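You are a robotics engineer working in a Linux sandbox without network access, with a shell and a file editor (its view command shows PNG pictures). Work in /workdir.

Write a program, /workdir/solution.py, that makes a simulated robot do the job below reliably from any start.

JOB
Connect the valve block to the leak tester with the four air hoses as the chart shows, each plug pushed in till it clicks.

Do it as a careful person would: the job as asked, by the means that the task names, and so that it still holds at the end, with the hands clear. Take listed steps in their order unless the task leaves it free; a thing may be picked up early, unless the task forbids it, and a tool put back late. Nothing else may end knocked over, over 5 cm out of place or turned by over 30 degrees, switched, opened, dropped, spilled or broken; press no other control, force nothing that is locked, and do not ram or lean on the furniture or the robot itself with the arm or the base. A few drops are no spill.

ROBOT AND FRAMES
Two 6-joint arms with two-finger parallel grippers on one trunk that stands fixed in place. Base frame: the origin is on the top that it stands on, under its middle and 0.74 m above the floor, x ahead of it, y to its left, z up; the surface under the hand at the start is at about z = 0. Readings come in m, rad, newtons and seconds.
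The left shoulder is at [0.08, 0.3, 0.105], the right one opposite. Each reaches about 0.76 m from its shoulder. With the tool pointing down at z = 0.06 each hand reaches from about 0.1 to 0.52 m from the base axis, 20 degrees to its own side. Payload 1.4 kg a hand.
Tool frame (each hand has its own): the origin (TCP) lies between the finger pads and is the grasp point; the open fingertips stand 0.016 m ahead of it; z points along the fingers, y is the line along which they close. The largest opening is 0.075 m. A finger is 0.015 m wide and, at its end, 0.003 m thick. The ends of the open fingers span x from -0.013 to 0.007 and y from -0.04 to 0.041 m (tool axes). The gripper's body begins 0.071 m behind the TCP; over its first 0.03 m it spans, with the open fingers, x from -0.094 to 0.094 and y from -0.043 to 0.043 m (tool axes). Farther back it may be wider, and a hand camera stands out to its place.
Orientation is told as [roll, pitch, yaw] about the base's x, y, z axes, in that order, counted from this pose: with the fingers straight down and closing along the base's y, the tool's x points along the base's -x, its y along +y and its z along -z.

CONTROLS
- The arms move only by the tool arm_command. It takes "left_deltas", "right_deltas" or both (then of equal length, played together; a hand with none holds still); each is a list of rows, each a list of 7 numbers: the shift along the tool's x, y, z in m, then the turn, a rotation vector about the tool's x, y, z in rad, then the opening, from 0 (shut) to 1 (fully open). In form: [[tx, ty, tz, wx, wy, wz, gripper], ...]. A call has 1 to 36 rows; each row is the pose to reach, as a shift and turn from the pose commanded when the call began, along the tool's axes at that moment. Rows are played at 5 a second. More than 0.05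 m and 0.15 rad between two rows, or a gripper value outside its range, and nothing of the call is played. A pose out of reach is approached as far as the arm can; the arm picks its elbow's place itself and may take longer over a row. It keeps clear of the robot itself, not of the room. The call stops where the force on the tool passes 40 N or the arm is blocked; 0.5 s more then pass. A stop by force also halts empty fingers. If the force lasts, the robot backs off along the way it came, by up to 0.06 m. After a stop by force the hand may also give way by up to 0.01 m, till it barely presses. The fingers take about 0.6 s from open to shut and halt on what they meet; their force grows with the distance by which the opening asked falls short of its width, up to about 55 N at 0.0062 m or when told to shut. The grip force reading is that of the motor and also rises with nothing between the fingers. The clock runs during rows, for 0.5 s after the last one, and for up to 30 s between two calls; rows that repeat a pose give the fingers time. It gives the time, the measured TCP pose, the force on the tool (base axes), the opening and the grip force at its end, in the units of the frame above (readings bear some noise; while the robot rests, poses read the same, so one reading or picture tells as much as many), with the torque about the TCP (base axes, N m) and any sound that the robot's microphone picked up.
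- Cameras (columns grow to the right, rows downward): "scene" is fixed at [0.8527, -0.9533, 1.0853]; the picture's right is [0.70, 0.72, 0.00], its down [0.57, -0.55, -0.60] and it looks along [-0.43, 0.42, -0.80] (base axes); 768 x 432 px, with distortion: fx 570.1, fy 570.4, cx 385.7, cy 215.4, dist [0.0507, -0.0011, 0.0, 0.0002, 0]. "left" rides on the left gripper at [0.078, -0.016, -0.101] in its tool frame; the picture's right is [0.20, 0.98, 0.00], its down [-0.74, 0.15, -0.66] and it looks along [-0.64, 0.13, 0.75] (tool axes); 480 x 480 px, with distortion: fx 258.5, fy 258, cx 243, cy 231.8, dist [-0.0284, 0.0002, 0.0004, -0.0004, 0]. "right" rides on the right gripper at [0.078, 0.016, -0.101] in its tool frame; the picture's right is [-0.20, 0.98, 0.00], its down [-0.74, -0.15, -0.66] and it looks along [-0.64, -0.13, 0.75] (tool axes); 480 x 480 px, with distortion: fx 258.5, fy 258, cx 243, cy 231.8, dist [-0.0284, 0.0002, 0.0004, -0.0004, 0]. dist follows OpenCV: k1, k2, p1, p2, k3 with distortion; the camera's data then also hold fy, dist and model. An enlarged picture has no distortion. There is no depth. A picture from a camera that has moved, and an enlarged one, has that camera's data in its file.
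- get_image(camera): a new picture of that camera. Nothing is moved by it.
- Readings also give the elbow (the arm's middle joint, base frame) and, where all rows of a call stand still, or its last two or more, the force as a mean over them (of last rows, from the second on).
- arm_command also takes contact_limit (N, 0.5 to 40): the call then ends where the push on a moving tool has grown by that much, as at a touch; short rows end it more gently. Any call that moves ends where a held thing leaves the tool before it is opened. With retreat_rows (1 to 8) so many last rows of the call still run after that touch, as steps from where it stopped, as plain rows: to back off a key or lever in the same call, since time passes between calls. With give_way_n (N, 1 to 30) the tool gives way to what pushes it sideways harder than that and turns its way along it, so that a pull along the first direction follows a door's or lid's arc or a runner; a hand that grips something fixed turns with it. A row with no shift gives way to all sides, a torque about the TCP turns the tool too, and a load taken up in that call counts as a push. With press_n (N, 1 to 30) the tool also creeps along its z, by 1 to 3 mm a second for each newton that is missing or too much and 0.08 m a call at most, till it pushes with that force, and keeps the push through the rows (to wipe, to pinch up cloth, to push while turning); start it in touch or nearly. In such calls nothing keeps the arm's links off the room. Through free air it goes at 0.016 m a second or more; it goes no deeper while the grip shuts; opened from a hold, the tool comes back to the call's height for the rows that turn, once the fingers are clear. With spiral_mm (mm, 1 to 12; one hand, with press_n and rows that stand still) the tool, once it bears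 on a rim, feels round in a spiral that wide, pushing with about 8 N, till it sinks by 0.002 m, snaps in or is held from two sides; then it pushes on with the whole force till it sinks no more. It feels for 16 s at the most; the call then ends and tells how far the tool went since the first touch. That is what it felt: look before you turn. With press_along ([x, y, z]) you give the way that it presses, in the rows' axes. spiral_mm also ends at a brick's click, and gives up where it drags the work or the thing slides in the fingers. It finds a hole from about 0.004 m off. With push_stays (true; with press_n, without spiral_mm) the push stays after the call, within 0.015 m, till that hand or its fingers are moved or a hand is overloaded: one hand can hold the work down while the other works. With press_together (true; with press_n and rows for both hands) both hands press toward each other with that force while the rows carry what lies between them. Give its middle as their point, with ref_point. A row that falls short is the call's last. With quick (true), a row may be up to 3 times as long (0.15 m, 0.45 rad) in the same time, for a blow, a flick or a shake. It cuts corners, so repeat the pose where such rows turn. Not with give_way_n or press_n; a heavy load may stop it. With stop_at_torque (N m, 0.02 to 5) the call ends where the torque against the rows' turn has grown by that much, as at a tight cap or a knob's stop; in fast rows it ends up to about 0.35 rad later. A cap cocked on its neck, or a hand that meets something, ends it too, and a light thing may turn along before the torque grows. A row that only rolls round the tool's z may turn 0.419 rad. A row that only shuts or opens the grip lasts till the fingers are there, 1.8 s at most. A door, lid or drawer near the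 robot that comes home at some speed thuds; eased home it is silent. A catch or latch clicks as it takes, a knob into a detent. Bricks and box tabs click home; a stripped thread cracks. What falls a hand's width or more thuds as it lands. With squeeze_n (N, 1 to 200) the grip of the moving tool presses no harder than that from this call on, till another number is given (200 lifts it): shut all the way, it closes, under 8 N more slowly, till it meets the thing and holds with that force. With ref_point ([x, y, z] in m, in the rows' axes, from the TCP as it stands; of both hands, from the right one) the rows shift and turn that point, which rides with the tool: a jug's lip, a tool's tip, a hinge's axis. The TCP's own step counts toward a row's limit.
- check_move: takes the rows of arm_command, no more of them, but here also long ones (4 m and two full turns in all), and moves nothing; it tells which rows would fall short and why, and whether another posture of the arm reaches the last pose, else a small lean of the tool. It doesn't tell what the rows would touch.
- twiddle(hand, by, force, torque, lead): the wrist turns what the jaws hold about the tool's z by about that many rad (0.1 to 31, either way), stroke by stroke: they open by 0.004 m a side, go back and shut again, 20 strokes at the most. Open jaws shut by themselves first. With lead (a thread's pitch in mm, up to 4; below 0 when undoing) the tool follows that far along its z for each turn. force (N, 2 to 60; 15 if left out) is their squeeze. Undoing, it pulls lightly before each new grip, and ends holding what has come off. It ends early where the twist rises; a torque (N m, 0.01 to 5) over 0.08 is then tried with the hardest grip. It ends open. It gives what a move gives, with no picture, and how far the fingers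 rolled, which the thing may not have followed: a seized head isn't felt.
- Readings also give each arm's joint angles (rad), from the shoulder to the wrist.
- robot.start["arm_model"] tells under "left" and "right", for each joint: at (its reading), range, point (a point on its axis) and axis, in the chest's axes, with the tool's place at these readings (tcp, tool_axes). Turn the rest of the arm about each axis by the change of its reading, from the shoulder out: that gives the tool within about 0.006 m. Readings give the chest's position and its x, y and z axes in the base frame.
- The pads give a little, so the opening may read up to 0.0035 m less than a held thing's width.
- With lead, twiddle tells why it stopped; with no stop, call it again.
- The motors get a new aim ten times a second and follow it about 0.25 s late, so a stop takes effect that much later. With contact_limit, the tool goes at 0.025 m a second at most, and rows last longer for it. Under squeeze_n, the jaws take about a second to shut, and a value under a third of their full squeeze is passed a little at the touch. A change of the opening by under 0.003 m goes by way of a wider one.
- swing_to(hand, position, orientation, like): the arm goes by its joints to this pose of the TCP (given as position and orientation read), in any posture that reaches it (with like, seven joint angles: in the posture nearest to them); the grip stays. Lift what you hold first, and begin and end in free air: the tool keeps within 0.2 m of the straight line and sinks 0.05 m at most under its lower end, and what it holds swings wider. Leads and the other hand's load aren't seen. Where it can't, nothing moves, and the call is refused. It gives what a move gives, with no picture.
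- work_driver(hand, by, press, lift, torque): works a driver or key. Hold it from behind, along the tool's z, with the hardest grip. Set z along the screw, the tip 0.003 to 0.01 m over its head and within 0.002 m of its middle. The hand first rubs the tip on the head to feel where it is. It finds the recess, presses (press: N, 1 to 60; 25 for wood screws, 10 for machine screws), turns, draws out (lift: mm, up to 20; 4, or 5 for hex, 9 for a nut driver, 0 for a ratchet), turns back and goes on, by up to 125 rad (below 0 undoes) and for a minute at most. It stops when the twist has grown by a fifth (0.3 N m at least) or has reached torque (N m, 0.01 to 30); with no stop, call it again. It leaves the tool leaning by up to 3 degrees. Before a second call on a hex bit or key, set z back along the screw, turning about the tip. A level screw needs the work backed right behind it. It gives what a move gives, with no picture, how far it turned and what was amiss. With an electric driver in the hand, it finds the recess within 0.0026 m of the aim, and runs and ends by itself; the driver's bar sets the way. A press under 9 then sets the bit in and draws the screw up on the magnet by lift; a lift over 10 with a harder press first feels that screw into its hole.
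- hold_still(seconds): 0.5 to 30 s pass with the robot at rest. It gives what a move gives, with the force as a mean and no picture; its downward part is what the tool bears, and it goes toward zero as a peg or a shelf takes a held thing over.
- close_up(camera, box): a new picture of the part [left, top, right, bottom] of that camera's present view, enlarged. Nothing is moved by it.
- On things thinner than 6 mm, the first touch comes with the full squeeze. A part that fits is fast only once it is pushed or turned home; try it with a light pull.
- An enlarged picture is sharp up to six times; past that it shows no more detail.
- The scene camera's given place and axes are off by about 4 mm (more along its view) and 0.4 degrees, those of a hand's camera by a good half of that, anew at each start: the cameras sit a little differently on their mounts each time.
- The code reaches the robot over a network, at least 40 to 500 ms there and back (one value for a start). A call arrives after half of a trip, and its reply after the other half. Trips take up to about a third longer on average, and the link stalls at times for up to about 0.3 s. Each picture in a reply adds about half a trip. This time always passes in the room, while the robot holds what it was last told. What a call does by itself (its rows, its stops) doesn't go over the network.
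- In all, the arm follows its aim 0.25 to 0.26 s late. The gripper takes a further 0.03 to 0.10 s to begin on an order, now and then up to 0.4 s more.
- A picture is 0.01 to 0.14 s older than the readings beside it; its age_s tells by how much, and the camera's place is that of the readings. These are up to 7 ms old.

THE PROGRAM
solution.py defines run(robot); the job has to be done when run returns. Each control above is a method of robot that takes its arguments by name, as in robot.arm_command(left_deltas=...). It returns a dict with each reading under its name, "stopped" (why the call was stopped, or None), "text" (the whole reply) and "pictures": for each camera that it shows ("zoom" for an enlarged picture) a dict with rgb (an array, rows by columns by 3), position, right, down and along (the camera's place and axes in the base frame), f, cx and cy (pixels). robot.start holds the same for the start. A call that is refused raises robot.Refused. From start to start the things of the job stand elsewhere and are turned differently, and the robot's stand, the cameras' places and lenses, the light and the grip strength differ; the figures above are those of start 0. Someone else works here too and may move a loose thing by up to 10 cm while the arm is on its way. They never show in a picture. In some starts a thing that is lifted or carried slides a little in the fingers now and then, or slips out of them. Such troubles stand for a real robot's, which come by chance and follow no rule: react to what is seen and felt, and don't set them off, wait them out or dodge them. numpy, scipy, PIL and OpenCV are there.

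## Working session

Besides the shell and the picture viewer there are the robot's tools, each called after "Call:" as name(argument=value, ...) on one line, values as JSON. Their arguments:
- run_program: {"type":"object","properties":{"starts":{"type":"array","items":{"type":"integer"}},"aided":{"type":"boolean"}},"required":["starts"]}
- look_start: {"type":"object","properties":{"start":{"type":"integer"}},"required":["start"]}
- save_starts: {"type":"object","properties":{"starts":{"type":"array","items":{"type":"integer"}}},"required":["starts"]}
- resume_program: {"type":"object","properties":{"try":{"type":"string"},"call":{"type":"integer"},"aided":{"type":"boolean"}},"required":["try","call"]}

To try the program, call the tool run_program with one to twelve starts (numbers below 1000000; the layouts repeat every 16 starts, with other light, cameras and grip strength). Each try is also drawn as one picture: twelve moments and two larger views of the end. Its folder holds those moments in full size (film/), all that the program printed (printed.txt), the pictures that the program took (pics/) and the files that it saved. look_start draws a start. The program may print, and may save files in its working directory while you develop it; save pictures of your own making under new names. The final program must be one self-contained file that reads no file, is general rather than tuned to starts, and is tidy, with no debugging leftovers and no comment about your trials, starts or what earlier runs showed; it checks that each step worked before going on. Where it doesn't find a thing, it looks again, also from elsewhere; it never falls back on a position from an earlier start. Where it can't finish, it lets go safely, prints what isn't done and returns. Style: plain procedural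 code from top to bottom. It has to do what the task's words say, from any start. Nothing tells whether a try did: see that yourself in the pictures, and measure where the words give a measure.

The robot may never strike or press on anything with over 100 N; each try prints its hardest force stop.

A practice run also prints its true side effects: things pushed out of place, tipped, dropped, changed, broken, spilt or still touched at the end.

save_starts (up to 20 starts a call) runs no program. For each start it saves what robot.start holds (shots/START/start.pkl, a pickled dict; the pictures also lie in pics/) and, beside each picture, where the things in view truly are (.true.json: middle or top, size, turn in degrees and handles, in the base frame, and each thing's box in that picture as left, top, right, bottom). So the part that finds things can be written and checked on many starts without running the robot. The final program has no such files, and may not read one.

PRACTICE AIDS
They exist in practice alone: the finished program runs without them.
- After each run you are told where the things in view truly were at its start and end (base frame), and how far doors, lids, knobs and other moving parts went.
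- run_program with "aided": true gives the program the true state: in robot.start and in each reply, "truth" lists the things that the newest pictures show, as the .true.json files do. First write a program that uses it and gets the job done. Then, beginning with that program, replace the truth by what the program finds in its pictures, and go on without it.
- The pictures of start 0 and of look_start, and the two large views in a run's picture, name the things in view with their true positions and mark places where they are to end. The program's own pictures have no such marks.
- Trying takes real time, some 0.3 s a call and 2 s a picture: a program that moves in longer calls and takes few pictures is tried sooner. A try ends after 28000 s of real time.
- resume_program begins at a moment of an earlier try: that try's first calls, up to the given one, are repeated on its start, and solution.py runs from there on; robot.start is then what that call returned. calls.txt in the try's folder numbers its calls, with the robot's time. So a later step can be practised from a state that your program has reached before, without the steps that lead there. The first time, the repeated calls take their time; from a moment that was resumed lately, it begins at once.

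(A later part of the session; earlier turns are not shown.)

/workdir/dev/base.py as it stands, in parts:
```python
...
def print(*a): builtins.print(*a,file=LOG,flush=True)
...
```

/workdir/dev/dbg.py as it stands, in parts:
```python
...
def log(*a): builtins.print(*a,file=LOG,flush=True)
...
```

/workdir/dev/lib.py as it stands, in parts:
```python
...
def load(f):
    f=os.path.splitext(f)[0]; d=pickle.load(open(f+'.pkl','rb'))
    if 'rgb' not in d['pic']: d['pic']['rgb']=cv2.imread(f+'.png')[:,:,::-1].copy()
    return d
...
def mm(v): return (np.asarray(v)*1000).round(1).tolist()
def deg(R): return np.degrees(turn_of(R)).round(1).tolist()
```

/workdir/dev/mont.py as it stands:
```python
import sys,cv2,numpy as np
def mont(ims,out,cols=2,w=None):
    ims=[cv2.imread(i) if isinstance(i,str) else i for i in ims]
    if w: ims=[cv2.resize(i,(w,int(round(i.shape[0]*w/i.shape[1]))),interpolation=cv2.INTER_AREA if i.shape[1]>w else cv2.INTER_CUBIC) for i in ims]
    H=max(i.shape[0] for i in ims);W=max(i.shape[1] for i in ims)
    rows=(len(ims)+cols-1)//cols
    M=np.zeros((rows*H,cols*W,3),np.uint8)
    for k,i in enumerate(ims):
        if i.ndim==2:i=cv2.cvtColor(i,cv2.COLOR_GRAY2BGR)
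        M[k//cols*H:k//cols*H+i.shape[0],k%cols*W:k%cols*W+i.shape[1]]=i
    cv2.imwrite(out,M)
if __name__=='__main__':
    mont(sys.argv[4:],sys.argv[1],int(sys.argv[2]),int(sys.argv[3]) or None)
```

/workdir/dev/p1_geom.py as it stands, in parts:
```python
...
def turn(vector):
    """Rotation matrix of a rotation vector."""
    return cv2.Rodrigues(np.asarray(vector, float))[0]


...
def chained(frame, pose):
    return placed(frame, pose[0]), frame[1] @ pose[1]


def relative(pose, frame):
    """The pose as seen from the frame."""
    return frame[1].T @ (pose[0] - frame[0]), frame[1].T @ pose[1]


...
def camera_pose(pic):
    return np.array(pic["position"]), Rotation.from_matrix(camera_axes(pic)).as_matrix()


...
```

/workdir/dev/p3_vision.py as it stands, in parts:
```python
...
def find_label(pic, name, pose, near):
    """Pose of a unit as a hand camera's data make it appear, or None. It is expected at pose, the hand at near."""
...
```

View /workdir/view/a.png

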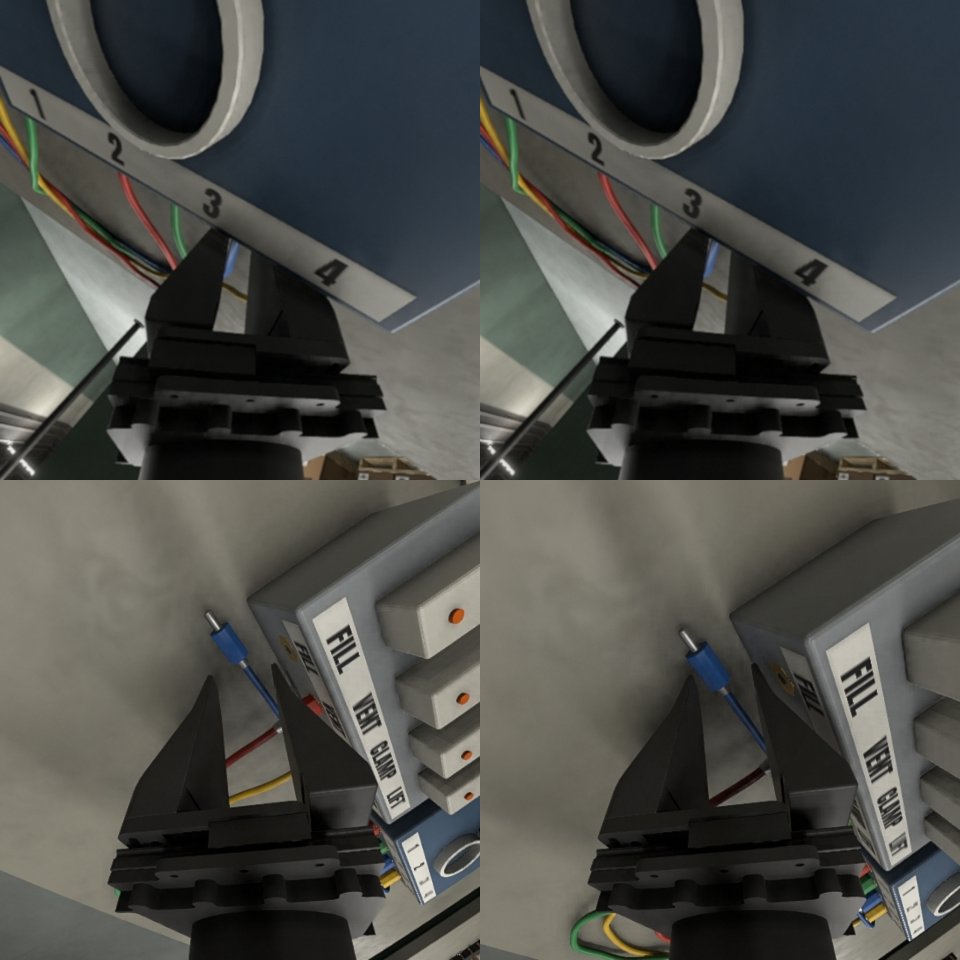

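```bash
cd /workdir/dev; cat p3_vision.py
```

```text
# ---------------------------------------------------------------- pictures

def look(bot, camera, box=None):
    """A new picture, with the camera's place corrected as far as its error is known."""
    if box is None:
        reply = call(bot, "get_image", camera=camera)
    else:
        reply = call(bot, "close_up", camera=camera, box=[float(edge) for edge in box])
    pic = next(iter(reply["pictures"].values()))
    position, axes = camera_pose(pic)
    if camera in HANDS:
        tool = chained((position, axes), bot["mount"][camera])
        note_pose(bot, camera, tool)
        position, axes = chained(bot["pose"][camera], relative((position, axes), tool))
    else:
        position = position + bot["scene shift"]
    bot["picture"] = dict(pic, position=position, right=axes[:, 0], down=axes[:, 1], along=axes[:, 2])
    return bot["picture"]


def zoom_on(bot, camera, pic, points):
    """An enlarged picture of that part of pic which shows the points."""
    pixels, size = project(pic, points), np.array(pic["rgb"].shape[1::-1])
    span = np.clip(np.ptp(pixels, axis=0), size / 6, size)
    low = np.clip((pixels.min(0) + pixels.max(0) - span) / 2, 0, size - span)
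    return look(bot, camera, [*low, *(low + span)])


def box_corners(low, high):
    return np.array(list(itertools.product(*zip(low, high))))


def project(pic, points):
    local = (np.asarray(points, float) - pic["position"]) @ camera_axes(pic)
    xy = local[..., :2] / np.maximum(local[..., 2:], 1e-4)
    if "dist" in pic:
        k1, k2, p1, p2 = pic["dist"][:4]
        x, y = xy[..., 0], xy[..., 1]
        r2 = np.minimum(x * x + y * y, 4)
        radial = 1 + k1 * r2 + k2 * r2 * r2
        xy = np.stack([x * radial + 2 * p1 * x * y + p2 * (r2 + 2 * x * x),
                       y * radial + p1 * (r2 + 2 * y * y) + 2 * p2 * x * y], -1)
    return xy * [pic["f"], pic.get("fy", pic["f"])] + [pic["cx"], pic["cy"]]


def at_height(pic, pixels, height):
    """Where the rays through the pixels meet a level plane."""
    xy = (np.asarray(pixels, float) - [pic["cx"], pic["cy"]]) / [pic["f"], pic.get("fy", pic["f"])]
    if "dist" in pic:
        xy = xy / (1 + pic["dist"][0] * np.sum(xy * xy, -1, keepdims=True))
    rays = np.concatenate([xy, np.ones_like(xy[..., :1])], -1) @ camera_axes(pic).T
    return pic["position"] + rays * (height - pic["position"][2]) / np.minimum(rays[..., 2:], -1e-3)


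def sample(image, pixels):
    """The image's values at an array of pixels of any shape."""
    flat = np.asarray(pixels, np.float32).reshape(1, -1, 2)
    parts = [cv2.remap(image, flat[:, k:k + 30000], None, cv2.INTER_LINEAR, borderMode=cv2.BORDER_REPLICATE)
             for k in range(0, flat.shape[1], 30000)]
    return np.hstack(parts).reshape(np.shape(pixels)[:-1] + image.shape[2:])


def in_view(pic, pixels, margin=2):
    height, width = pic["rgb"].shape[:2]
    return np.all((pixels > margin) & (pixels < np.array([width, height]) - 1 - margin), axis=-1)


def behind_box(eye, points, low, high):
    """Which of the points a box hides from the eye."""
    rays = points - eye + 1e-9
    bounds = (low - eye) / rays, (high - eye) / rays
    enters, leaves = np.minimum(*bounds).max(-1), np.maximum(*bounds).min(-1)
    return (enters < leaves) & (leaves > 0) & (enters < 1)


def edge_samples(segments, step):
    """Points and tangents along line segments."""
    points, tangents = [], []
    for a, b in segments:
        count = max(1, int(np.linalg.norm(b - a) / step))
        points += [a + (b - a) * (k + 0.5) / count for k in range(count)]
        tangents += [unit(b - a)] * count
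    return np.array(points), np.array(tangents)


def edge_normals(pic, points, tangents):
    pixels = project(pic, points)
    along = project(pic, points + 1e-4 * tangents) - pixels
    along /= np.linalg.norm(along, axis=-1, keepdims=True)
    return pixels, np.stack([-along[..., 1], along[..., 0]], -1)


def fit_edges(pic, image, edges, pose, reaches, firmness):
    """Move a pose till its model edges lie on the picture's. Returns the pose and the share of edges that do.

    In a grey image the edges must be brighter to their right; in a colour image any step counts.
    firmness holds the turns about the pose's own axes near where they began.
    """
    origin, axes = pose
    for reach in reaches:
        points = placed((origin, axes), edges[0])
        pixels, normals = edge_normals(pic, points, edges[1] @ axes.T)
        seen = in_view(pic, pixels, reach + 2)
        if seen.sum() < 30:
            return pose, 0.0
        points, pixels, normals = points[seen], pixels[seen], normals[seen]
        offsets = np.arange(-reach - 1, reach + 1.1, 0.5)
        profile = sample(image, pixels[:, None] + offsets[None, :, None] * normals[:, None])
        slope, offsets = profile[:, 2:] - profile[:, :-2], offsets[1:-1]
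        slope = slope if slope.ndim == 2 else np.linalg.norm(slope, axis=-1)
        best = np.argmax(slope * (1 - 0.3 * (offsets / reach) ** 2), axis=1)
        peak = slope[np.arange(len(best)), best]
        crest = np.maximum(slope - 0.6 * peak[:, None], 0) * (np.abs(offsets - offsets[best, None]) <= 2)
        found = crest @ offsets / (crest.sum(1) + 1e-9)
        clear = (peak > 0.35 * np.median(peak)) & (np.abs(offsets[best]) < reach)
        middle = points.mean(0)
        moves = [np.broadcast_to(axis, points.shape) for axis in np.eye(3)]
        moves += [np.cross(axis, points - middle) for axis in axes.T]
        J = np.array([np.sum((project(pic, points + 1e-5 * move) - pixels) * normals, 1) / 1e-5 for move in moves]
                     + [np.ones(len(points))]).T      # the last unknown: by how much blur shifts all edges
        prior = np.diag([1e3, 1e3, 1e3, *firmness, 1 if image.ndim == 2 else 1e6])
        turned = np.r_[0, 0, 0, turn_of(pose[1].T @ axes), 0]
        weight = clear * 1.0
        for _ in range(5):
            step = np.linalg.solve((J.T * weight) @ J + prior, (J.T * weight) @ found - prior @ turned)
            miss = found - J @ step
            weight = clear / (1 + (miss / (0.2 * reach)) ** 2)
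        spin = turn(axes @ step[3:6])
        origin, axes = middle + step[:3] + spin @ (origin - middle), spin @ axes
    return (origin, axes), np.mean(clear & (np.abs(miss) < 0.35 * reaches[-1]))


# ---------------------------------------------------------------- the labels on the units

LABEL_HEIGHT = 0.037   # of the strip on top of a unit, over its ports


def label_outlines(name, shift=0.0):
    """Outlines of the strip and its print, in the unit's frame: from the middle of its ports, x out of its face."""
    return [np.c_[np.reshape(outline, (-1, 2)) * 1e-5 + [0, shift], np.full(len(outline) // 2, LABEL_HEIGHT)]
            for outline in LABELS[name]]


def outline_edges(outlines, step):
    return edge_samples([pair for outline in outlines for pair in zip(outline, np.roll(outline, -1, 0))], step)


def draw_outlines(outlines, cell, x_range, y_range):
    """A strip as it reads, in cells of that size: rows along the unit's x, columns along its y."""
    corner = np.array([y_range[0], x_range[0]])
    size = np.round(np.array([x_range[1] - x_range[0], y_range[1] - y_range[0]]) / cell).astype(int)
    fine = np.zeros(size * 4, np.uint8)
    cv2.fillPoly(fine, [np.round(((outline[:, 1::-1] - corner) * 4 / cell - 0.5) * 16).astype(np.int32)
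                        for outline in outlines], 255, shift=4)
    return cv2.resize(fine, None, fx=0.25, fy=0.25, interpolation=cv2.INTER_AREA).astype(np.float32)


def search_label(pic, outlines, pose, y_range, cell, spread, yaws, rises):
    """Rough poses near pose, best first, at which that stretch of the label matches the picture."""
    grey = pic["rgb"].astype(np.float32).mean(2)
    x_range = (-0.023 - 6 * cell, -0.005 + 6 * cell)
    template = cv2.GaussianBlur(draw_outlines(outlines, cell, x_range, y_range), (0, 0), 1.5)
    y, x = np.meshgrid(np.arange(y_range[0] - spread, y_range[1] + spread, cell) + cell / 2,
                       np.arange(x_range[0] - spread, x_range[1] + spread, cell) + cell / 2)
    grid = np.stack([x, y, np.full_like(x, LABEL_HEIGHT)], -1)
    pivot = np.array([np.mean(x_range), np.mean(y_range), LABEL_HEIGHT])
    matches = []
    for rise, yaw in itertools.product(rises, yaws):
        axes = pose[1] @ turn(UP * yaw)
        origin = placed(pose, pivot) - axes @ pivot + UP * rise
        view = cv2.GaussianBlur(sample(grey, project(pic, placed((origin, axes), grid))), (0, 0), 1.5)
        scores = cv2.matchTemplate(view, template, cv2.TM_CCOEFF_NORMED)
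        for _ in range(2):
            _, score, _, (column, row) = cv2.minMaxLoc(scores)
            matches.append((score, (origin + axes @ [row * cell - spread, column * cell - spread, 0], axes)))
            cv2.circle(scores, (column, row), int(0.015 / cell), -1, -1)
    return [match[1] for match in sorted(matches, key=lambda match: -match[0])]


def fit_label(pic, outlines, pose, boxes=()):
    """fit_edges for a label, leaving out what the boxes hide and what is seen at a grazing angle."""
    points, tangents = outline_edges(outlines, 0.0006)
    eye = relative(camera_pose(pic), pose)[0]
    steepness = (eye[2] - LABEL_HEIGHT) / np.linalg.norm(points - eye, axis=1)
    shown = steepness > min(0.35, 0.6 * steepness.max())
    for low, high in boxes:
        shown &= ~behind_box(eye, points, np.array(low), np.array(high))
    sharp = cv2.GaussianBlur(pic["rgb"].astype(np.float32).mean(2), (0, 0), 0.7)
    return fit_edges(pic, sharp, (points[shown], tangents[shown]), pose, (8, 6, 4, 3, 2, 2), (20, 20, 20))


def find_label(pic, name, pose, near):
    """Pose of a unit as a hand camera's data make it appear, or None. It is expected at pose, the hand at near."""
    outlines, boxes = label_outlines(name), UNIT_BOXES[name][1:]
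    centre = np.clip(((0.6 * near + 0.4 * pic["position"] - pose[0]) @ pose[1])[1], -0.06, 0.06)
    fits = [fit_label(pic, outlines, pose, boxes)]
    for tilt in (0, 0.1, -0.1):
        if max(share for _, share in fits) < 0.88:
            guesses = search_label(pic, outlines, (pose[0], pose[1] @ turn(AHEAD * tilt)),
                                   (max(-0.1, centre - 0.06), min(0.1, centre + 0.06)), 0.0005, 0.04,
                                   np.arange(-0.15, 0.16, 0.05), np.arange(-0.018, 0.02, 0.006))
            fits += [fit_label(pic, outlines, guess, boxes) for guess in guesses[:3]]
    found, share = max(fits, key=lambda fit: fit[1])
    return found if share > 0.8 else None


# ---------------------------------------------------------------- plugs

PLUG_FLATS = 0.01475    # across its eight-sided body, between the middles of the bevels
PLUG_BODY = 0.0256
PLUG_TIP = 0.015
TIP_RADIUS = 0.0031


def plug_corners():
    """Corners of the body's front face. A plug's frame lies in that face, x along the tip, z down."""
    angles = np.pi / 8 + np.arange(8) * np.pi / 4
    return PLUG_FLATS / 2 / np.cos(np.pi / 8) * np.stack([0 * angles, np.sin(angles), -np.cos(angles)], -1)


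def plug_edges(eye):
    """The edges of a gripped plug that show from eye, given in the plug's frame."""
    corners, side = plug_corners(), unit(np.cross(eye, AHEAD))
    facing = [unit(corners[k - 1] + corners[k]) @ unit(eye - corners[k]) > 0.1 for k in range(8)]
    segments = [(s * side * TIP_RADIUS + AHEAD * 0.002, s * side * TIP_RADIUS + AHEAD * 0.011) for s in (-1, 1)]
    for k in range(8):
        a, b = 0.9 * corners[k - 1] + 0.1 * corners[k], 0.1 * corners[k - 1] + 0.9 * corners[k]
        if (a + b) @ eye > 0 or abs((a + b) @ side) / 2 > TIP_RADIUS + 0.001:
            segments.append((a, b))
        if facing[k]:
            segments.append((a - AHEAD * PLUG_BODY, b - AHEAD * PLUG_BODY))
        sides_seen = int(facing[k]) + int(facing[(k + 1) % 8])
        if sides_seen:
            segments.append((corners[k] - AHEAD * 0.001, corners[k] - AHEAD * (0.012 if sides_seen == 2 else 0.005)))
    return edge_samples(segments, 0.0008)


def find_held_plug(pic, tool, pitch):
    """Pose of the gripped plug in the tool's frame, and the share of its edges seen; pitch is the expected one."""
    image = np.sqrt(pic["rgb"].astype(np.float32) + 4)
    soft, sharp = cv2.GaussianBlur(image, (0, 0), 2.5), cv2.GaussianBlur(image, (0, 0), 1.2)
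    places = placed(tool, np.mgrid[0.004:0.026:7e-4, -0.003:0.0031:1e-3, 0.001:0.0181:7e-4].reshape(3, -1).T)
    guesses = []
    for tilt, spin in itertools.product(pitch + np.arange(-0.3, 0.31, 0.1), (-0.26, 0, 0.26)):
        axes = tool[1] @ turn([0, tilt, 0]) @ turn([spin, 0, 0])
        edges = plug_edges((pic["position"] - placed(tool, [0.015, 0, 0.008])) @ axes)
        points = places[:, None] + edges[0][::3] @ axes.T
        pixels, normals = project(pic, points), edge_normals(pic, points[len(points) // 2], edges[1][::3] @ axes.T)[1]
        steps = np.linalg.norm(sample(soft, pixels + 2 * normals) - sample(soft, pixels - 2 * normals), axis=-1)
        score = np.minimum(steps, 1.5).mean(1)
        guesses.append((score.max(), edges, (places[score.argmax()], axes)))
    guesses.sort(key=lambda guess: -guess[0])
    fits = [fit_edges(pic, sharp, edges, pose, (8, 6, 4, 4), (300, 300, 1e4)) for _, edges, pose in guesses[:6]]
    pose, share = max(fits, key=lambda fit: fit[1])
    return relative(pose, tool), share


COLOURS = {"red": (2, 0.6), "yellow": (46, 0.6), "green": (138, 0.42), "blue": (220, 0.53)}   # hue, saturation
PLUG_HEIGHT = 0.0075    # of its axis, as it lies on the bench


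def colour_maps(pic):
    """For each hose colour, how much of it each pixel shows (0 to 1)."""
    rgb = cv2.GaussianBlur(pic["rgb"].astype(np.float32), (0, 0), 0.6)
    some = rgb[::4, ::4].reshape(-1, 3)
    greys = some[(np.ptp(some, axis=1) < 0.3 * some.max(1)) & (some.max(1) > 35)]
    if len(greys):
        white = np.median(greys, axis=0)
        rgb *= white.mean() / white
    chroma = (rgb @ np.array([1, -0.5 + 0.866j, -0.5 - 0.866j])) / (rgb.max(2) + 12)
    maps = {}
    for colour, (hue, saturation) in COLOURS.items():
        turned = chroma * np.exp(-1j * np.radians(hue)) / saturation
        off_hue = np.maximum(np.abs(turned.imag) - 0.15 * turned.real, 0)
        maps[colour] = np.clip(1.15 * (turned.real - 2 * off_hue) - 0.1, 0, 1).astype(np.float32)
    return maps


def pixels_per_metre(pic, points):
    return pic["f"] / np.maximum((points - pic["position"]) @ pic["along"], 0.02)


def without_glare(pic, image, point):
    """A colour map in which the stripes are filled that glare leaves on plugs about as far off as the point."""
    size = 2 * round(0.003 * pixels_per_metre(pic, point)) + 1
    return cv2.morphologyEx(image, cv2.MORPH_CLOSE, cv2.getStructuringElement(cv2.MORPH_ELLIPSE, (size, size)))


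def plug_outlines(pic, centre, heading):
    """Outlines in the picture of the body and of the first bit of hose, for a plug whose body lies at centre."""
    ahead, side = level(heading), level(heading + np.pi / 2)
    angles = np.linspace(0, 2 * np.pi, 12, endpoint=False)[:, None]
    ring = side * np.cos(angles) + UP * np.sin(angles)
    body = [centre + ahead * s * PLUG_BODY / 2 + ring * 0.0079 for s in (-1, 1)]
    hose = [centre - ahead * 0.023 + ring * 0.003, centre - ahead * 0.04 + ring * 0.003 - UP * 0.002]
    return [project(pic, np.vstack(part)) for part in (body, hose)]


def match_plug(pic, image, centre, headings, fineness):
    """The best match (score, centre, heading) of a lying plug within a centimetre of centre."""
    middle, zoom = project(pic, centre), fineness / pixels_per_metre(pic, centre)
    half, slack = int(0.04 * fineness), int(0.011 * fineness)
    offsets = np.arange(-half - slack, half + slack + 1) / zoom
    patch = sample(image, middle + np.stack(np.meshgrid(offsets, offsets), -1))
    best = (-1, centre, headings[0])
    for heading in headings:
        template = np.zeros((2 * half + 1, 2 * half + 1), np.uint8)
        body, hose = [cv2.convexHull(np.round(((outline - middle) * zoom + half) * 16).astype(np.int32))
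                      for outline in plug_outlines(pic, centre, heading)]
        cv2.fillConvexPoly(template, hose, 180, shift=4)
        cv2.fillConvexPoly(template, body, 255, shift=4)
        template = cv2.GaussianBlur(template.astype(np.float32), (0, 0), 0.0005 * fineness)
        _, score, _, place = cv2.minMaxLoc(cv2.matchTemplate(patch, template, cv2.TM_CCOEFF_NORMED))
        if score > best[0]:
            best = (score, at_height(pic, middle + (np.array(place) - slack) / zoom, centre[2]), heading)
    return best


def find_plugs(pic, image, places):
    """The plugs that lie at any of the places, best first: (score, centre of the body, heading of the tip)."""
    if not len(places):
        return []
    pixels = project(pic, places)
    circle = np.array([level(angle)[:2] for angle in np.arange(8) * np.pi / 4])
    rings = pixels[:, None] + circle * 0.005 * pixels_per_metre(pic, places)[:, None, None]
    thick = np.sort(sample(image, rings), axis=1)[:, 1:4].mean(1)
    plugs = []
    for _ in range(8):
        best = np.argmax(thick)
        if thick[best] < 0.45:
            break
        plug = match_plug(pic, image, places[best], np.radians(np.arange(0, 360, 15)), 1000)
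        plug = match_plug(pic, image, plug[1], plug[2] + np.radians(np.arange(-16, 17, 2)), 2500)
        if plug[0] > 0.6 and all(np.linalg.norm(plug[1] - other[1]) > 0.013 for other in plugs):
            plugs.append(plug)
        thick[np.linalg.norm(pixels - pixels[best], axis=1) < 0.016 * pixels_per_metre(pic, places[best])] = 0
    return sorted(plugs, key=lambda plug: -plug[0])


def bench_grid(low, high, height, step):
    x, y = np.meshgrid(np.arange(low[0], high[0], step), np.arange(low[1], high[1], step))
    return np.stack([x, y, np.full_like(x, height)], -1)
```

```bash
cd /workdir/dev; cat p2_motion.py
```

```text
# ---------------------------------------------------------------- motion

HANDS = ("left", "right")
FULL_OPENING = 0.075
JOINT_STIFFNESS = np.array([80.0, 80.0, 80.0, 10.0, 10.0, 10.0])
JOINT_PLAY = np.array([0.008, 0.024, 0.015, 0.018, 0.016, 0.020])   # how far friction lets each joint trail
PARKED = np.array([0, -0.42, 1.85, 1.47, np.pi / 2, 0])


def make_bot(robot):
    """The robot and what is known of it and of the bench.

    For each hand, "q" holds the joint angles as read and "aim" as commanded. "model" turns them into the poses
    of readings and commands, "arm" into true poses, such as "pose".
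    """
    start = robot.start
    bot = {"robot": robot, "reading": start, "clicks": 0, "q": {}, "aim": {}, "pose": {},
           "row": None, "chart": None, "scene shift": np.zeros(3),
           "done": {}, "seated": {}, "slid": [], "tries": [], "moved": None, "failed": [], "missed": [], "reversed": [],
           "model": {hand: arm_model(start, hand) for hand in HANDS},
           "arm": {hand: arm_model(start, hand) for hand in HANDS},
           "mount": {hand: relative(read_pose(start, hand), camera_pose(start["pictures"][hand])) for hand in HANDS},
           "opening": {hand: FULL_OPENING for hand in HANDS}, "bumps": {hand: [] for hand in HANDS},
           "held": {hand: (usual_tip(GRIP_PITCH), GRIP_PITCH) for hand in HANDS},
           "lag": {hand: np.array([-JOINT_PLAY, JOINT_PLAY]) for hand in HANDS}}
    for hand in HANDS:
        note_pose(bot, hand, read_pose(start, hand))
    return bot


def read_pose(reading, hand):
    R = Rotation.from_euler("xyz", reading[hand + "_orientation"]).as_matrix() @ TOOL_DOWN
    return np.array(reading[hand + "_position"]), R


def note_pose(bot, hand, pose):
    bot["q"][hand] = inverse(bot["model"][hand], *pose)
    bot["pose"][hand] = forward(bot["arm"][hand], bot["q"][hand])[:2]


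def call(bot, control, **arguments):
    reply = getattr(bot["robot"], control)(**arguments)
    if "right_position" in reply:
        bot["reading"] = reply
        for hand in HANDS:
            note_pose(bot, hand, read_pose(reply, hand))
    heard = [line for line in reply["text"].splitlines() if line.startswith("heard")]
    bot["clicks"] += any("snap" in line or "click" in line for line in heard)
    return reply


def reset_aims(bot):
    """Make the commanded poses known again, which a stop changes for both hands: rows count from them."""
    for hand in HANDS:
        position, R = read_pose(bot["reading"], hand)
        bot["aim"][hand] = inverse(bot["model"][hand], position, R)
        try:
            call(bot, "swing_to", hand=hand, position=position.tolist(), like=bot["reading"][hand + "_joint angles"],
                 orientation=Rotation.from_matrix(R @ TOOL_DOWN).as_euler("xyz").tolist())
        except bot["robot"].Refused:
            pass


def play(bot, hand, steps, opening=None):
    """Command these joint angles, one set a row. Returns whether all of them were played."""
    if opening is not None:
        bot["opening"][hand] = opening
    model, grip = bot["model"][hand], float(np.clip(bot["opening"][hand] / FULL_OPENING, 0, 1))
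    for first in range(0, len(steps), 36):
        part, start = steps[first:first + 36], forward(model, bot["aim"][hand])[:2]
        moves = [relative(forward(model, q)[:2], start) for q in part]
        reply = call(bot, "arm_command",
                     **{hand + "_deltas": [[*shift.tolist(), *turn_of(R).tolist(), grip] for shift, R in moves]})
        if reply["stopped"] or hand + " hand out of reach" in reply["text"]:
            reset_aims(bot)
            return False
        bot["aim"][hand] = part[-1]
    return True


def play_route(bot, hand, route, opening=None):
    """Go through the joint angles, in rows short enough to be accepted."""
    model, steps = bot["model"][hand], [bot["aim"][hand]]
    for goal in np.clip(route, model["low"] - ELBOW_RESERVE, model["high"]):
        for count in range(2, 100):
            leg = np.linspace(steps[-1], goal, count)
            tcp, R = forward(model, leg)[:2]
            cosines = (np.sum(R[1:] * R[:-1], axis=(1, 2)) - 1) / 2
            if np.linalg.norm(np.diff(tcp, axis=0), axis=1).max() < 0.048 and cosines.min() > np.cos(0.145):
                break
        steps += list(leg[1:])
    return play(bot, hand, steps[1:], opening)


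def straight_route(arm, start, goal, step):
    """Joint angles along the straight line from one pose to another."""
    spin = turn_of(goal[1] @ start[1].T)
    count = int(max(1, np.ceil(np.linalg.norm(goal[0] - start[0]) / step), np.ceil(np.linalg.norm(spin) / 0.13)))
    return [inverse(arm, start[0] + (goal[0] - start[0]) * s, turn(spin * s) @ start[1])
            for s in np.arange(1, count + 1) / count]


def set_opening(bot, hand, opening):
    play(bot, hand, [bot["aim"][hand]], opening)
    return bot["reading"][hand + "_opening"]


def nudge(bot, hand, position, R, step=0.01, learn=True):
    """Short straight move to a pose. Each joint is led by as much as it was last seen to trail."""
    lag, route = bot["lag"][hand], straight_route(bot["arm"][hand], bot["pose"][hand], (position, R), step)
    change = route[-1] - bot["q"][hand]
    moving, way = np.abs(change) > 0.0015, (change > 0).astype(int)
    lead = np.where(moving, lag[way, range(6)], bot["aim"][hand] - bot["q"][hand])
    done = play_route(bot, hand, [q + lead for q in route + route[-1:]])
    if np.linalg.norm(bot["pose"][hand][0] - position) > 0.02 and np.linalg.norm(bot["reading"][hand + "_force"]) > 12:
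        return False      # something holds the hand back
    if done and learn:
        usual = (2 * way - 1) * JOINT_PLAY
        trail = np.clip(bot["aim"][hand] - bot["q"][hand], usual - JOINT_PLAY, usual + JOINT_PLAY)
        lag[way[moving], np.flatnonzero(moving)] = trail[moving]
    return done


def rise(bot, hand, height=0.05):
    """Lift the hand straight up or, too far out for that, by the shoulder."""
    arm, (position, R) = bot["arm"][hand], bot["pose"][hand]
    if slack(arm, inverse(arm, position + UP * height, R) + ELBOW_RESERVE / 2) > 0:
        return nudge(bot, hand, position + UP * height, R, 0.02, learn=False)
    return play_route(bot, hand, [resting(bot, hand) - [0, 2.2 * height + JOINT_PLAY[1], 0, 0, 0, 0]])


def resting(bot, hand):
    """Joint angles to command so that the arm stays where it is without pushing."""
    return bot["q"][hand] + bot["lag"][hand].mean(0)


def lean(arm, q, point, force):
    """Joint angles to command so that the soft arm, resting at q, pushes with that force at that point."""
    _, _, points, axes = forward(arm, q)
    return q + np.cross(axes, point - points) @ force / JOINT_STIFFNESS


def travel(bot, hand, goal, opening=None):
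    """Go to these joint angles through free air, by the shortest of many routes that keeps off everything."""
    arm, random = bot["arm"][hand], np.random.default_rng(0)
    start, daring = bot["aim"][hand], np.linspace(0, 1, 240)[:, None, None]
    shares = (1 - daring) * [[1 / 3], [2 / 3]] + daring * np.sort(random.uniform(size=(240, 2, 6)), axis=1)
    detours = daring * random.uniform([-0.3, -0.6, -0.8, -0.3, 0, 0], [0.2, 0.2, 0.3, 0.3, 0, 0], (240, 2, 6))
    vias = np.clip(start + (goal - start) * shares + detours, arm["low"], arm["high"])
    corners = np.concatenate([start + 0 * daring, vias, goal + 0 * daring], axis=1)
    q = np.array([np.interp(np.linspace(0, 3, 28), range(4), weights) for weights in np.eye(4)]).T @ corners
    tcp = forward(arm, q)[0]
    clear = clearance(arm, q, max(opening or 0, bot["opening"][hand], PLUG_WIDTH), obstacles(bot))
    clear = np.minimum(clear, tcp[..., 2] - 0.04)
    for bump in bot["bumps"][hand]:
        clear = np.minimum(clear, 0.1 * np.abs(q - bump)[..., :3].max(-1) - 0.01)
    wanted = np.minimum(0.035, np.minimum(*[clear[0, k] + 0.25 * np.linalg.norm(tcp - tcp[0, k], axis=-1)
                                            for k in (0, -1)]))
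    length = np.linalg.norm(np.diff(tcp, axis=1), axis=-1).sum(1) + 0.1 * np.abs(np.diff(q, axis=1)).max(-1).sum(1)
    best = np.argmin(length + 30 * np.maximum(wanted - clear, 0).max(1))
    if clear[best].min() < min(0, *clear[0, [0, -1]]) - 0.003:
        return False
    arrived = play_route(bot, hand, corners[best, 1:], opening)
    if not arrived:
        bot["bumps"][hand].append(bot["q"][hand])
    return arrived


def park(bot, hand):
    if np.abs(bot["aim"][hand] - PARKED).max() > 0.05 and not travel(bot, hand, PARKED) and rise(bot, hand):
        travel(bot, hand, PARKED)


def park_both(bot):
    for hand in HANDS:
        park(bot, hand)
```

```bash
cd /workdir/dev; ./step.sh 040_start173 12 2 | grep -i "find_label" | tr '\n' ' '; echo; python3 - <<'P'
import re,glob,collections
import numpy as np
sh=[];bad=collections.Counter()
for f in sorted(glob.glob('/workdir/runs/0[34]*/log.txt')):
    run=f.split('/')[-2]
    if int(run[:3])<33: continue
    last=None
    for l in open(f):
        m=re.match(r'\s+find_label (\S+) n(\d+)',l)
        if m: last=(float(m.group(1)),int(m.group(2)))
        m=re.match(r'  sight_port (\w+) \[(\S+),.*roll (\S+)',l)
        if m and last:
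            gap=float(m.group(2)); sh.append((last[0],gap,int(m.group(3))))
            if m.group(1)=='False': bad[run,round(gap/5)*5,int(m.group(3))]+=1
sh=np.array(sh); print(len(sh)); print(bad)
near=sh[sh[:,1]<8]
print(np.percentile(near[:,0],[0.1,0.5,1,2,5,10,50]))
for r in np.unique(near[:,2]): 
    s=near[near[:,2]==r,0]; print(r,len(s),s.min(),np.percentile(s,5),np.median(s))
P
cat lib.py | head -40
```

```text
    find_label 0.99 n1     find_label 0.99 n1     find_label 0.99 n1     find_label 0.99 n1     find_label 0.95 n1     find_label 0.94 n1     find_label 0.94 n1     find_label 0.94 n1     find_label 0.94 n1     find_label 0.67 n10     find_label 0.68 n10     find_label 0.68 n10     find_label 0.68 n10 
4436
Counter({('040_start173', 0, -27): 3, ('037_start167', -10, -12): 2, ('035_start136', -10, 5): 1, ('035_start136', -10, -12): 1, ('035_start136', -5, -12): 1, ('036_start135', 25, 12): 1, ('036_start152', 20, -10): 1, ('036_start152', 25, -7): 1, ('036_start154', -10, -2): 1, ('036_start154', -5, -2): 1, ('036_start172', 70, 14): 1, ('037_start161', 70, 12): 1, ('037_start170', -10, -12): 1, ('037_start170', -5, -12): 1, ('037_start171', 25, 17): 1, ('039_start164', 75, 7): 1, ('040_start173', -10, -27): 1, ('040_start178', 25, 20): 1, ('040_start183', 25, 10): 1})
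[0.46735 0.9     0.91    0.92    0.93    0.94    0.99   ]
-37.0 196 0.97 0.98 0.99
-35.0 172 0.96 0.98 0.99
-32.0 171 0.95 0.97 0.99
-29.0 213 0.97 0.98 0.99
-27.0 141 0.67 0.93 0.99
-25.0 108 0.95 0.9635 0.99
-22.0 40 0.91 0.92 0.99
-20.0 53 0.92 0.93 0.94
-17.0 135 0.89 0.907 0.94
-14.0 274 0.9 0.91 0.95
-12.0 404 0.45 0.93 0.96
-10.0 425 0.92 0.93 0.96
-7.0 302 0.91 0.93 0.96
-5.0 28 0.94 0.94 0.96
-2.0 61 0.17 0.94 0.97
0.0 49 0.91 0.93 0.97
5.0 17 0.78 0.9239999999999999 0.98
7.0 143 0.99 1.0 1.0
10.0 245 0.98 1.0 1.0
12.0 222 0.97 0.99 1.0
14.0 213 0.97 0.99 1.0
17.0 88 0.98 0.99 1.0
20.0 28 0.97 0.97 0.98
25.0 8 0.99 0.99 0.99
import os,pickle,glob,json,sys,time
D='/workdir/dev/'
for _f in ('p1_geom','p2_motion','p0_labels','p3_vision','p4_scene','p5_plan','p6_job'):
    if os.path.exists(D+_f+'.py'): exec(compile(open(D+_f+'.py').read(),_f,'exec'))
from mont import mont
def load(f):
    f=os.path.splitext(f)[0]; d=pickle.load(open(f+'.pkl','rb'))
    if 'rgb' not in d['pic']: d['pic']['rgb']=cv2.imread(f+'.png')[:,:,::-1].copy()
    return d
def tool_of(d,h='right'): return read_pose(d['read'],h)
def dots(im,uv,c=(0,0,255),r=1):
    for u in np.reshape(uv,(-1,2)):
        if np.all(np.abs(u)<5000): cv2.circle(im,tuple(np.round(u*16).astype(int).tolist()),int(r*16),c,-1,cv2.LINE_AA,4)
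def bgr(p): return p['rgb'][:,:,::-1].copy()
def fake_zoom(pic,box):
    w,h=pic['rgb'].shape[1::-1]; s=min(w/(box[2]-box[0]),h/(box[3]-box[1]),6); c=np.array([box[0]+box[2],box[1]+box[3]])/2
    z={k:pic[k] for k in('position','right','down','along')}; z['f']=pic['f']*s; z['cx']=w/2-(c[0]-pic['cx'])*s; z['cy']=h/2-(c[1]-pic['cy'])*s
    u,v=np.meshgrid(np.arange(w),np.arange(h)); rays=np.stack([(u-z['cx'])/z['f'],(v-z['cy'])/z['f'],0*u+1.],-1)@camera_axes(pic).T+pic['position']
    return z,rays
def replay(full0,zooms):
    def look(bot,camera,box=None):
        bot['picture']=full=dict(full0,position=full0['position']+bot['scene shift'])
        if box is None: return full
        z,rays=fake_zoom(full0,box); z['rgb']=sample(full0['rgb'],project(full0,rays))
        for p in sorted(zooms,key=lambda p:p['f']):
            uv=project(p,rays); m=in_view(p,uv); z['rgb'][m]=sample(p['rgb'],uv)[m]
        return dict(z,position=full['position'])
    globals()['look']=look

def mm(v): return (np.asarray(v)*1000).round(1).tolist()
def deg(R): return np.degrees(turn_of(R)).round(1).tolist()
```

```bash
cd /workdir/dev; cat > t64.py <<'P'
from lib import *
import re
for run in ['035_start136','036_start154','037_start167','037_start170','040_start173']:
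    pic=None; last=None
    for l in open(f'/workdir/runs/{run}/log.txt'):
        m=re.match(r'\s+#(\d+) pic (\S+)',l)
        if m: pic=m.group(2)
        m=re.match(r"plan_step \(\(\('(\w+)'",l)
        if m: name=m.group(1); last=None
        m=re.match(r'  sight_port (\w+) (\[.*?\]) unit (\[.*?\]) (\[.*?\])',l)
        if m:
            f=f'/workdir/runs/{run}/{pic}'
            if m.group(1)=='True': last=(f,(np.array(eval(m.group(3)))/1000,turn(np.radians(eval(m.group(4))))))
            elif last:
                d0,d=load(last[0]),load(f)
                guess=chained(camera_pose(d['pic']),relative(last[1],camera_pose(d0['pic'])))
                h='left' if pic.endswith('l') else 'right'
                tool=chained(camera_pose(d['pic']),d['mount'][h])
                r=find_label(d['pic'],name,guess,tool[0])
                print(run,pic,m.group(2),r is not None, r and mm(relative(camera_pose(d['pic']),r)[0]-relative(camera_pose(d0['pic']),last[1])[0]), 'guess vs last',mm(guess[0]-last[1][0]),deg(guess[1]@last[1][1].T))
P
python3 t64.py
```

```text
035_start136 046_r [-11.1, -0.4, 0.9] True [-3.2, -0.2, 0.0] guess vs last [-4.3, -0.5, 0.1] [-0.0, 0.5, -0.1]
035_start136 072_r [-9.0, 0.5, 0.8] True [-0.5, -1.1, 0.2] guess vs last [8.0, -0.2, 0.2] [-0.0, -1.6, 0.1]
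035_start136 073_r [-6.8, 1.3, 0.4] True [-0.3, -0.6, 0.0] guess vs last [10.4, 0.5, -0.1] [-0.0, -2.1, 0.3]
036_start154 124_r [-8.3, 0.0, -1.2] True [0.0, -0.0, 0.1] guess vs last [5.9, -0.2, -0.8] [-0.1, -1.2, 0.3]
036_start154 125_r [-4.7, 1.9, -1.7] True [0.1, -0.0, 0.1] guess vs last [9.0, 1.6, -1.0] [0.1, -1.8, 0.7]
037_start167 076_r [-9.8, 0.7, 1.6] True [-0.0, -0.1, -0.2] guess vs last [7.5, 1.1, -0.3] [0.3, -1.6, -0.1]
037_start167 077_r [-7.6, 1.5, 1.5] True [-0.1, -0.3, -0.3] guess vs last [9.7, 1.8, -0.5] [0.4, -2.1, -0.2]
037_start170 209_r [-8.5, -0.8, 0.9] True [0.0, -0.0, -0.2] guess vs last [8.2, -0.5, 0.4] [-0.1, -1.7, 0.0]
037_start170 210_r [-6.3, 0.3, 0.5] True [-0.0, -0.1, -0.3] guess vs last [10.7, 0.7, 0.1] [-0.1, -2.2, 0.2]
040_start173 193_l [-8.2, 0.6, -0.4] True [0.1, -0.0, 0.1] guess vs last [8.1, 0.3, -0.8] [-0.1, -0.9, 0.9]
040_start173 194_l [-2.1, 2.8, -1.3] True [0.1, 0.0, 0.0] guess vs last [14.5, 2.6, -1.9] [0.1, -1.4, 1.7]
040_start173 195_l [-2.3, 3.1, -1.4] True [1.9, 0.5, 1.1] guess vs last [13.4, 2.3, -2.5] [1.3, -1.0, -0.5]
040_start173 196_l [-0.6, 3.8, -1.6] True [1.9, 0.5, 1.1] guess vs last [15.2, 3.1, -2.8] [1.4, -1.2, -0.3]
```

```bash
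cd /workdir/dev; for r in $(ls ../runs | grep -E "^0(3[0-7]|40)_"); do ./st.sh $r 2>/dev/null | awk -v r=$r '{c=substr($6,2)+0; if ($6 ~ /^c/ && c>=2.0) {n=r; sub(/.*start/,"",n); print n%16, r, $0}}'; done | sort -n | cut -c1-170
```

```text
0 036_start144  2 v4 g in r c2.28 (542,-508,286) b00 [267 3 -10]>-12 g!0.0116 FAIL t=100 =50
0 036_start144 10 t4 y plug l c2.01 (354,-102,88) b00 [78 -35 -15]>380,30,80,-35,0 g OK t=532 =353
1 035_start129  1 t1 r plug l c2.13 (540,-104,81) b00 [91 -35 20]>296,55,140,-35,0 g OK t=62 =38
1 035_start129  5 t4 y in l c2.51 (459,32,86) b00 [86 3 10]>-32 g P OK t=256 =217
1 035_start145  1 t1 r plug l c2.17 (545,-94,79) b00 [89 -35 20]>282,47,140,-35,0 g {heard: thud]} OK t=64 =36
1 037_start161  5 t4 y in l c5.26 (452,30,92) b00 [87 3 10]>-27 g!0.0 FAIL t=232 =187
1 037_start161  6 t2 g plug l c2.99 (438,30,124) b00 [154 -10 0]>273,84,140,-10,0 g OK t=262 =207
3 040_start179 12 v1 b plug r c4.00 (330,-505,274) b00 [254 10 20]>388,-569,240,10,0 {stopped in row 1 (right hand): the held } g!0.0033 FAIL t=605 =459
3 040_start179 13 v1 b plug r c4.50 (326,-507,86) b00 [246 10 20]>399,-554,100,24,36 FAIL t=915 =627
5 037_start165 11 v1 b plug r c2.51 (349,-512,274) b00 [114 10 0]>420,-548,60,10,0 g OK t=608 =418
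7 036_start135  1 t1 r plug l c2.01 (604,2,86) b00 [96 -35 20]>297,62,140,-35,0 g OK t=69 =37
8 030_start88  4 v2 r in r c5.05 (338,-684,241) b00 [237 3 0]>-12 g!0.0 FAIL t=176 =107
8 035_start136  1 t1 r plug r c2.29 (561,-102,75) b00 [85 30 15]>276,28,140,1,0 g OK t=76 =36
8 035_start136  3 v2 r in r c2.42 (436,-554,191) b00 [216 3 -5]>-12 g nolabel P OK t=186 =121
8 037_start168  1 t1 r plug r c2.22 (555,-102,75) b00 [85 30 15]>270,29,140,1,0 g OK t=74 =36
10 030_start122  3 v2 r in r c6.10 (508,-522,289) b00 [264 3 -5]>-12 g P OK t=157 =124
10 030_start122 11 t4 y hose r c3.00 (524,-142,46) b16 [227 -35 0]>384,-106,280,-21,0 nosight FAIL t=474 =382
10 030_start122 12 t4 y hose r c3.01 (524,-142,46) b16 [227 -35 0]>384,-106,280,-21,0 g OK t=509 =402
10 030_start90 16 v4 g in r c2.17 (420,-481,241) b00 [237 3 5]>-7 g P OK t=784 =522
10 035_start138 11 v4 g hose r c2.88 (415,-380,-141) b06 [219 10 0]>427,-528,240,10,0 nosight FAIL t=491 =396
10 035_start138 12 v4 g hose r c2.73 (414,-381,-141) b06 [219 10 0]>427,-528,240,10,0 nosight FAIL t=509 =406
10 035_start138 13 v4 g hose r c2.89 (415,-380,-141) b06 [219 10 0]>427,-528,240,10,0 nosight FAIL t=528 =416
10 037_start170 12 v4 g hose r c2.57 (543,-316,-105) b31 [75 0 10]>518,-362,60,0,18 g OK t=639 =443
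10 037_start170 13 v4 g in r c4.28 (319,-530,219) b00 [194 3 15]>-10 g nolabel nolabel P OK t=697 =489
11 035_start123  6 v2 r in r c2.72 (398,-510,219) b00 [219 3 0]>-12 g P OK t=264 =224
11 037_start171 10 t4 y hose r c3.89 (537,-262,117) b28 [118 -5 5]>514,-172,120,-5,18 g OK t=553 =406
11 037_start171 11 t4 y plug r c2.41 (334,-61,148) b00 [318 20 10]>328,37,320,20,0 g OK t=592 =429
12 035_start124 10 t3 b in r c2.19 (343,-64,300) b00 [275 3 -5]>17 FAIL t=479 =422
13 036_start141  3 t1 r in r c5.40 (319,81,117) b00 [123 3 10]>12 g!0.0 FAIL t=156 =97
14 040_start174  5 v2 r in r c2.52 (456,-728,257) b00 [242 3 -20]>-12 g P OK t=315 =225
15 030_start95  5 t1 r in r c2.44 (534,-144,117) b00 [103 3 20]>10 g P OK t=230 =184
15 030_start95  9 v1 b plug r c2.03 (396,-692,270) b00 [90 -15 10]>315,-636,60,-15,0 g!0.0 FAIL t=393 =329
```

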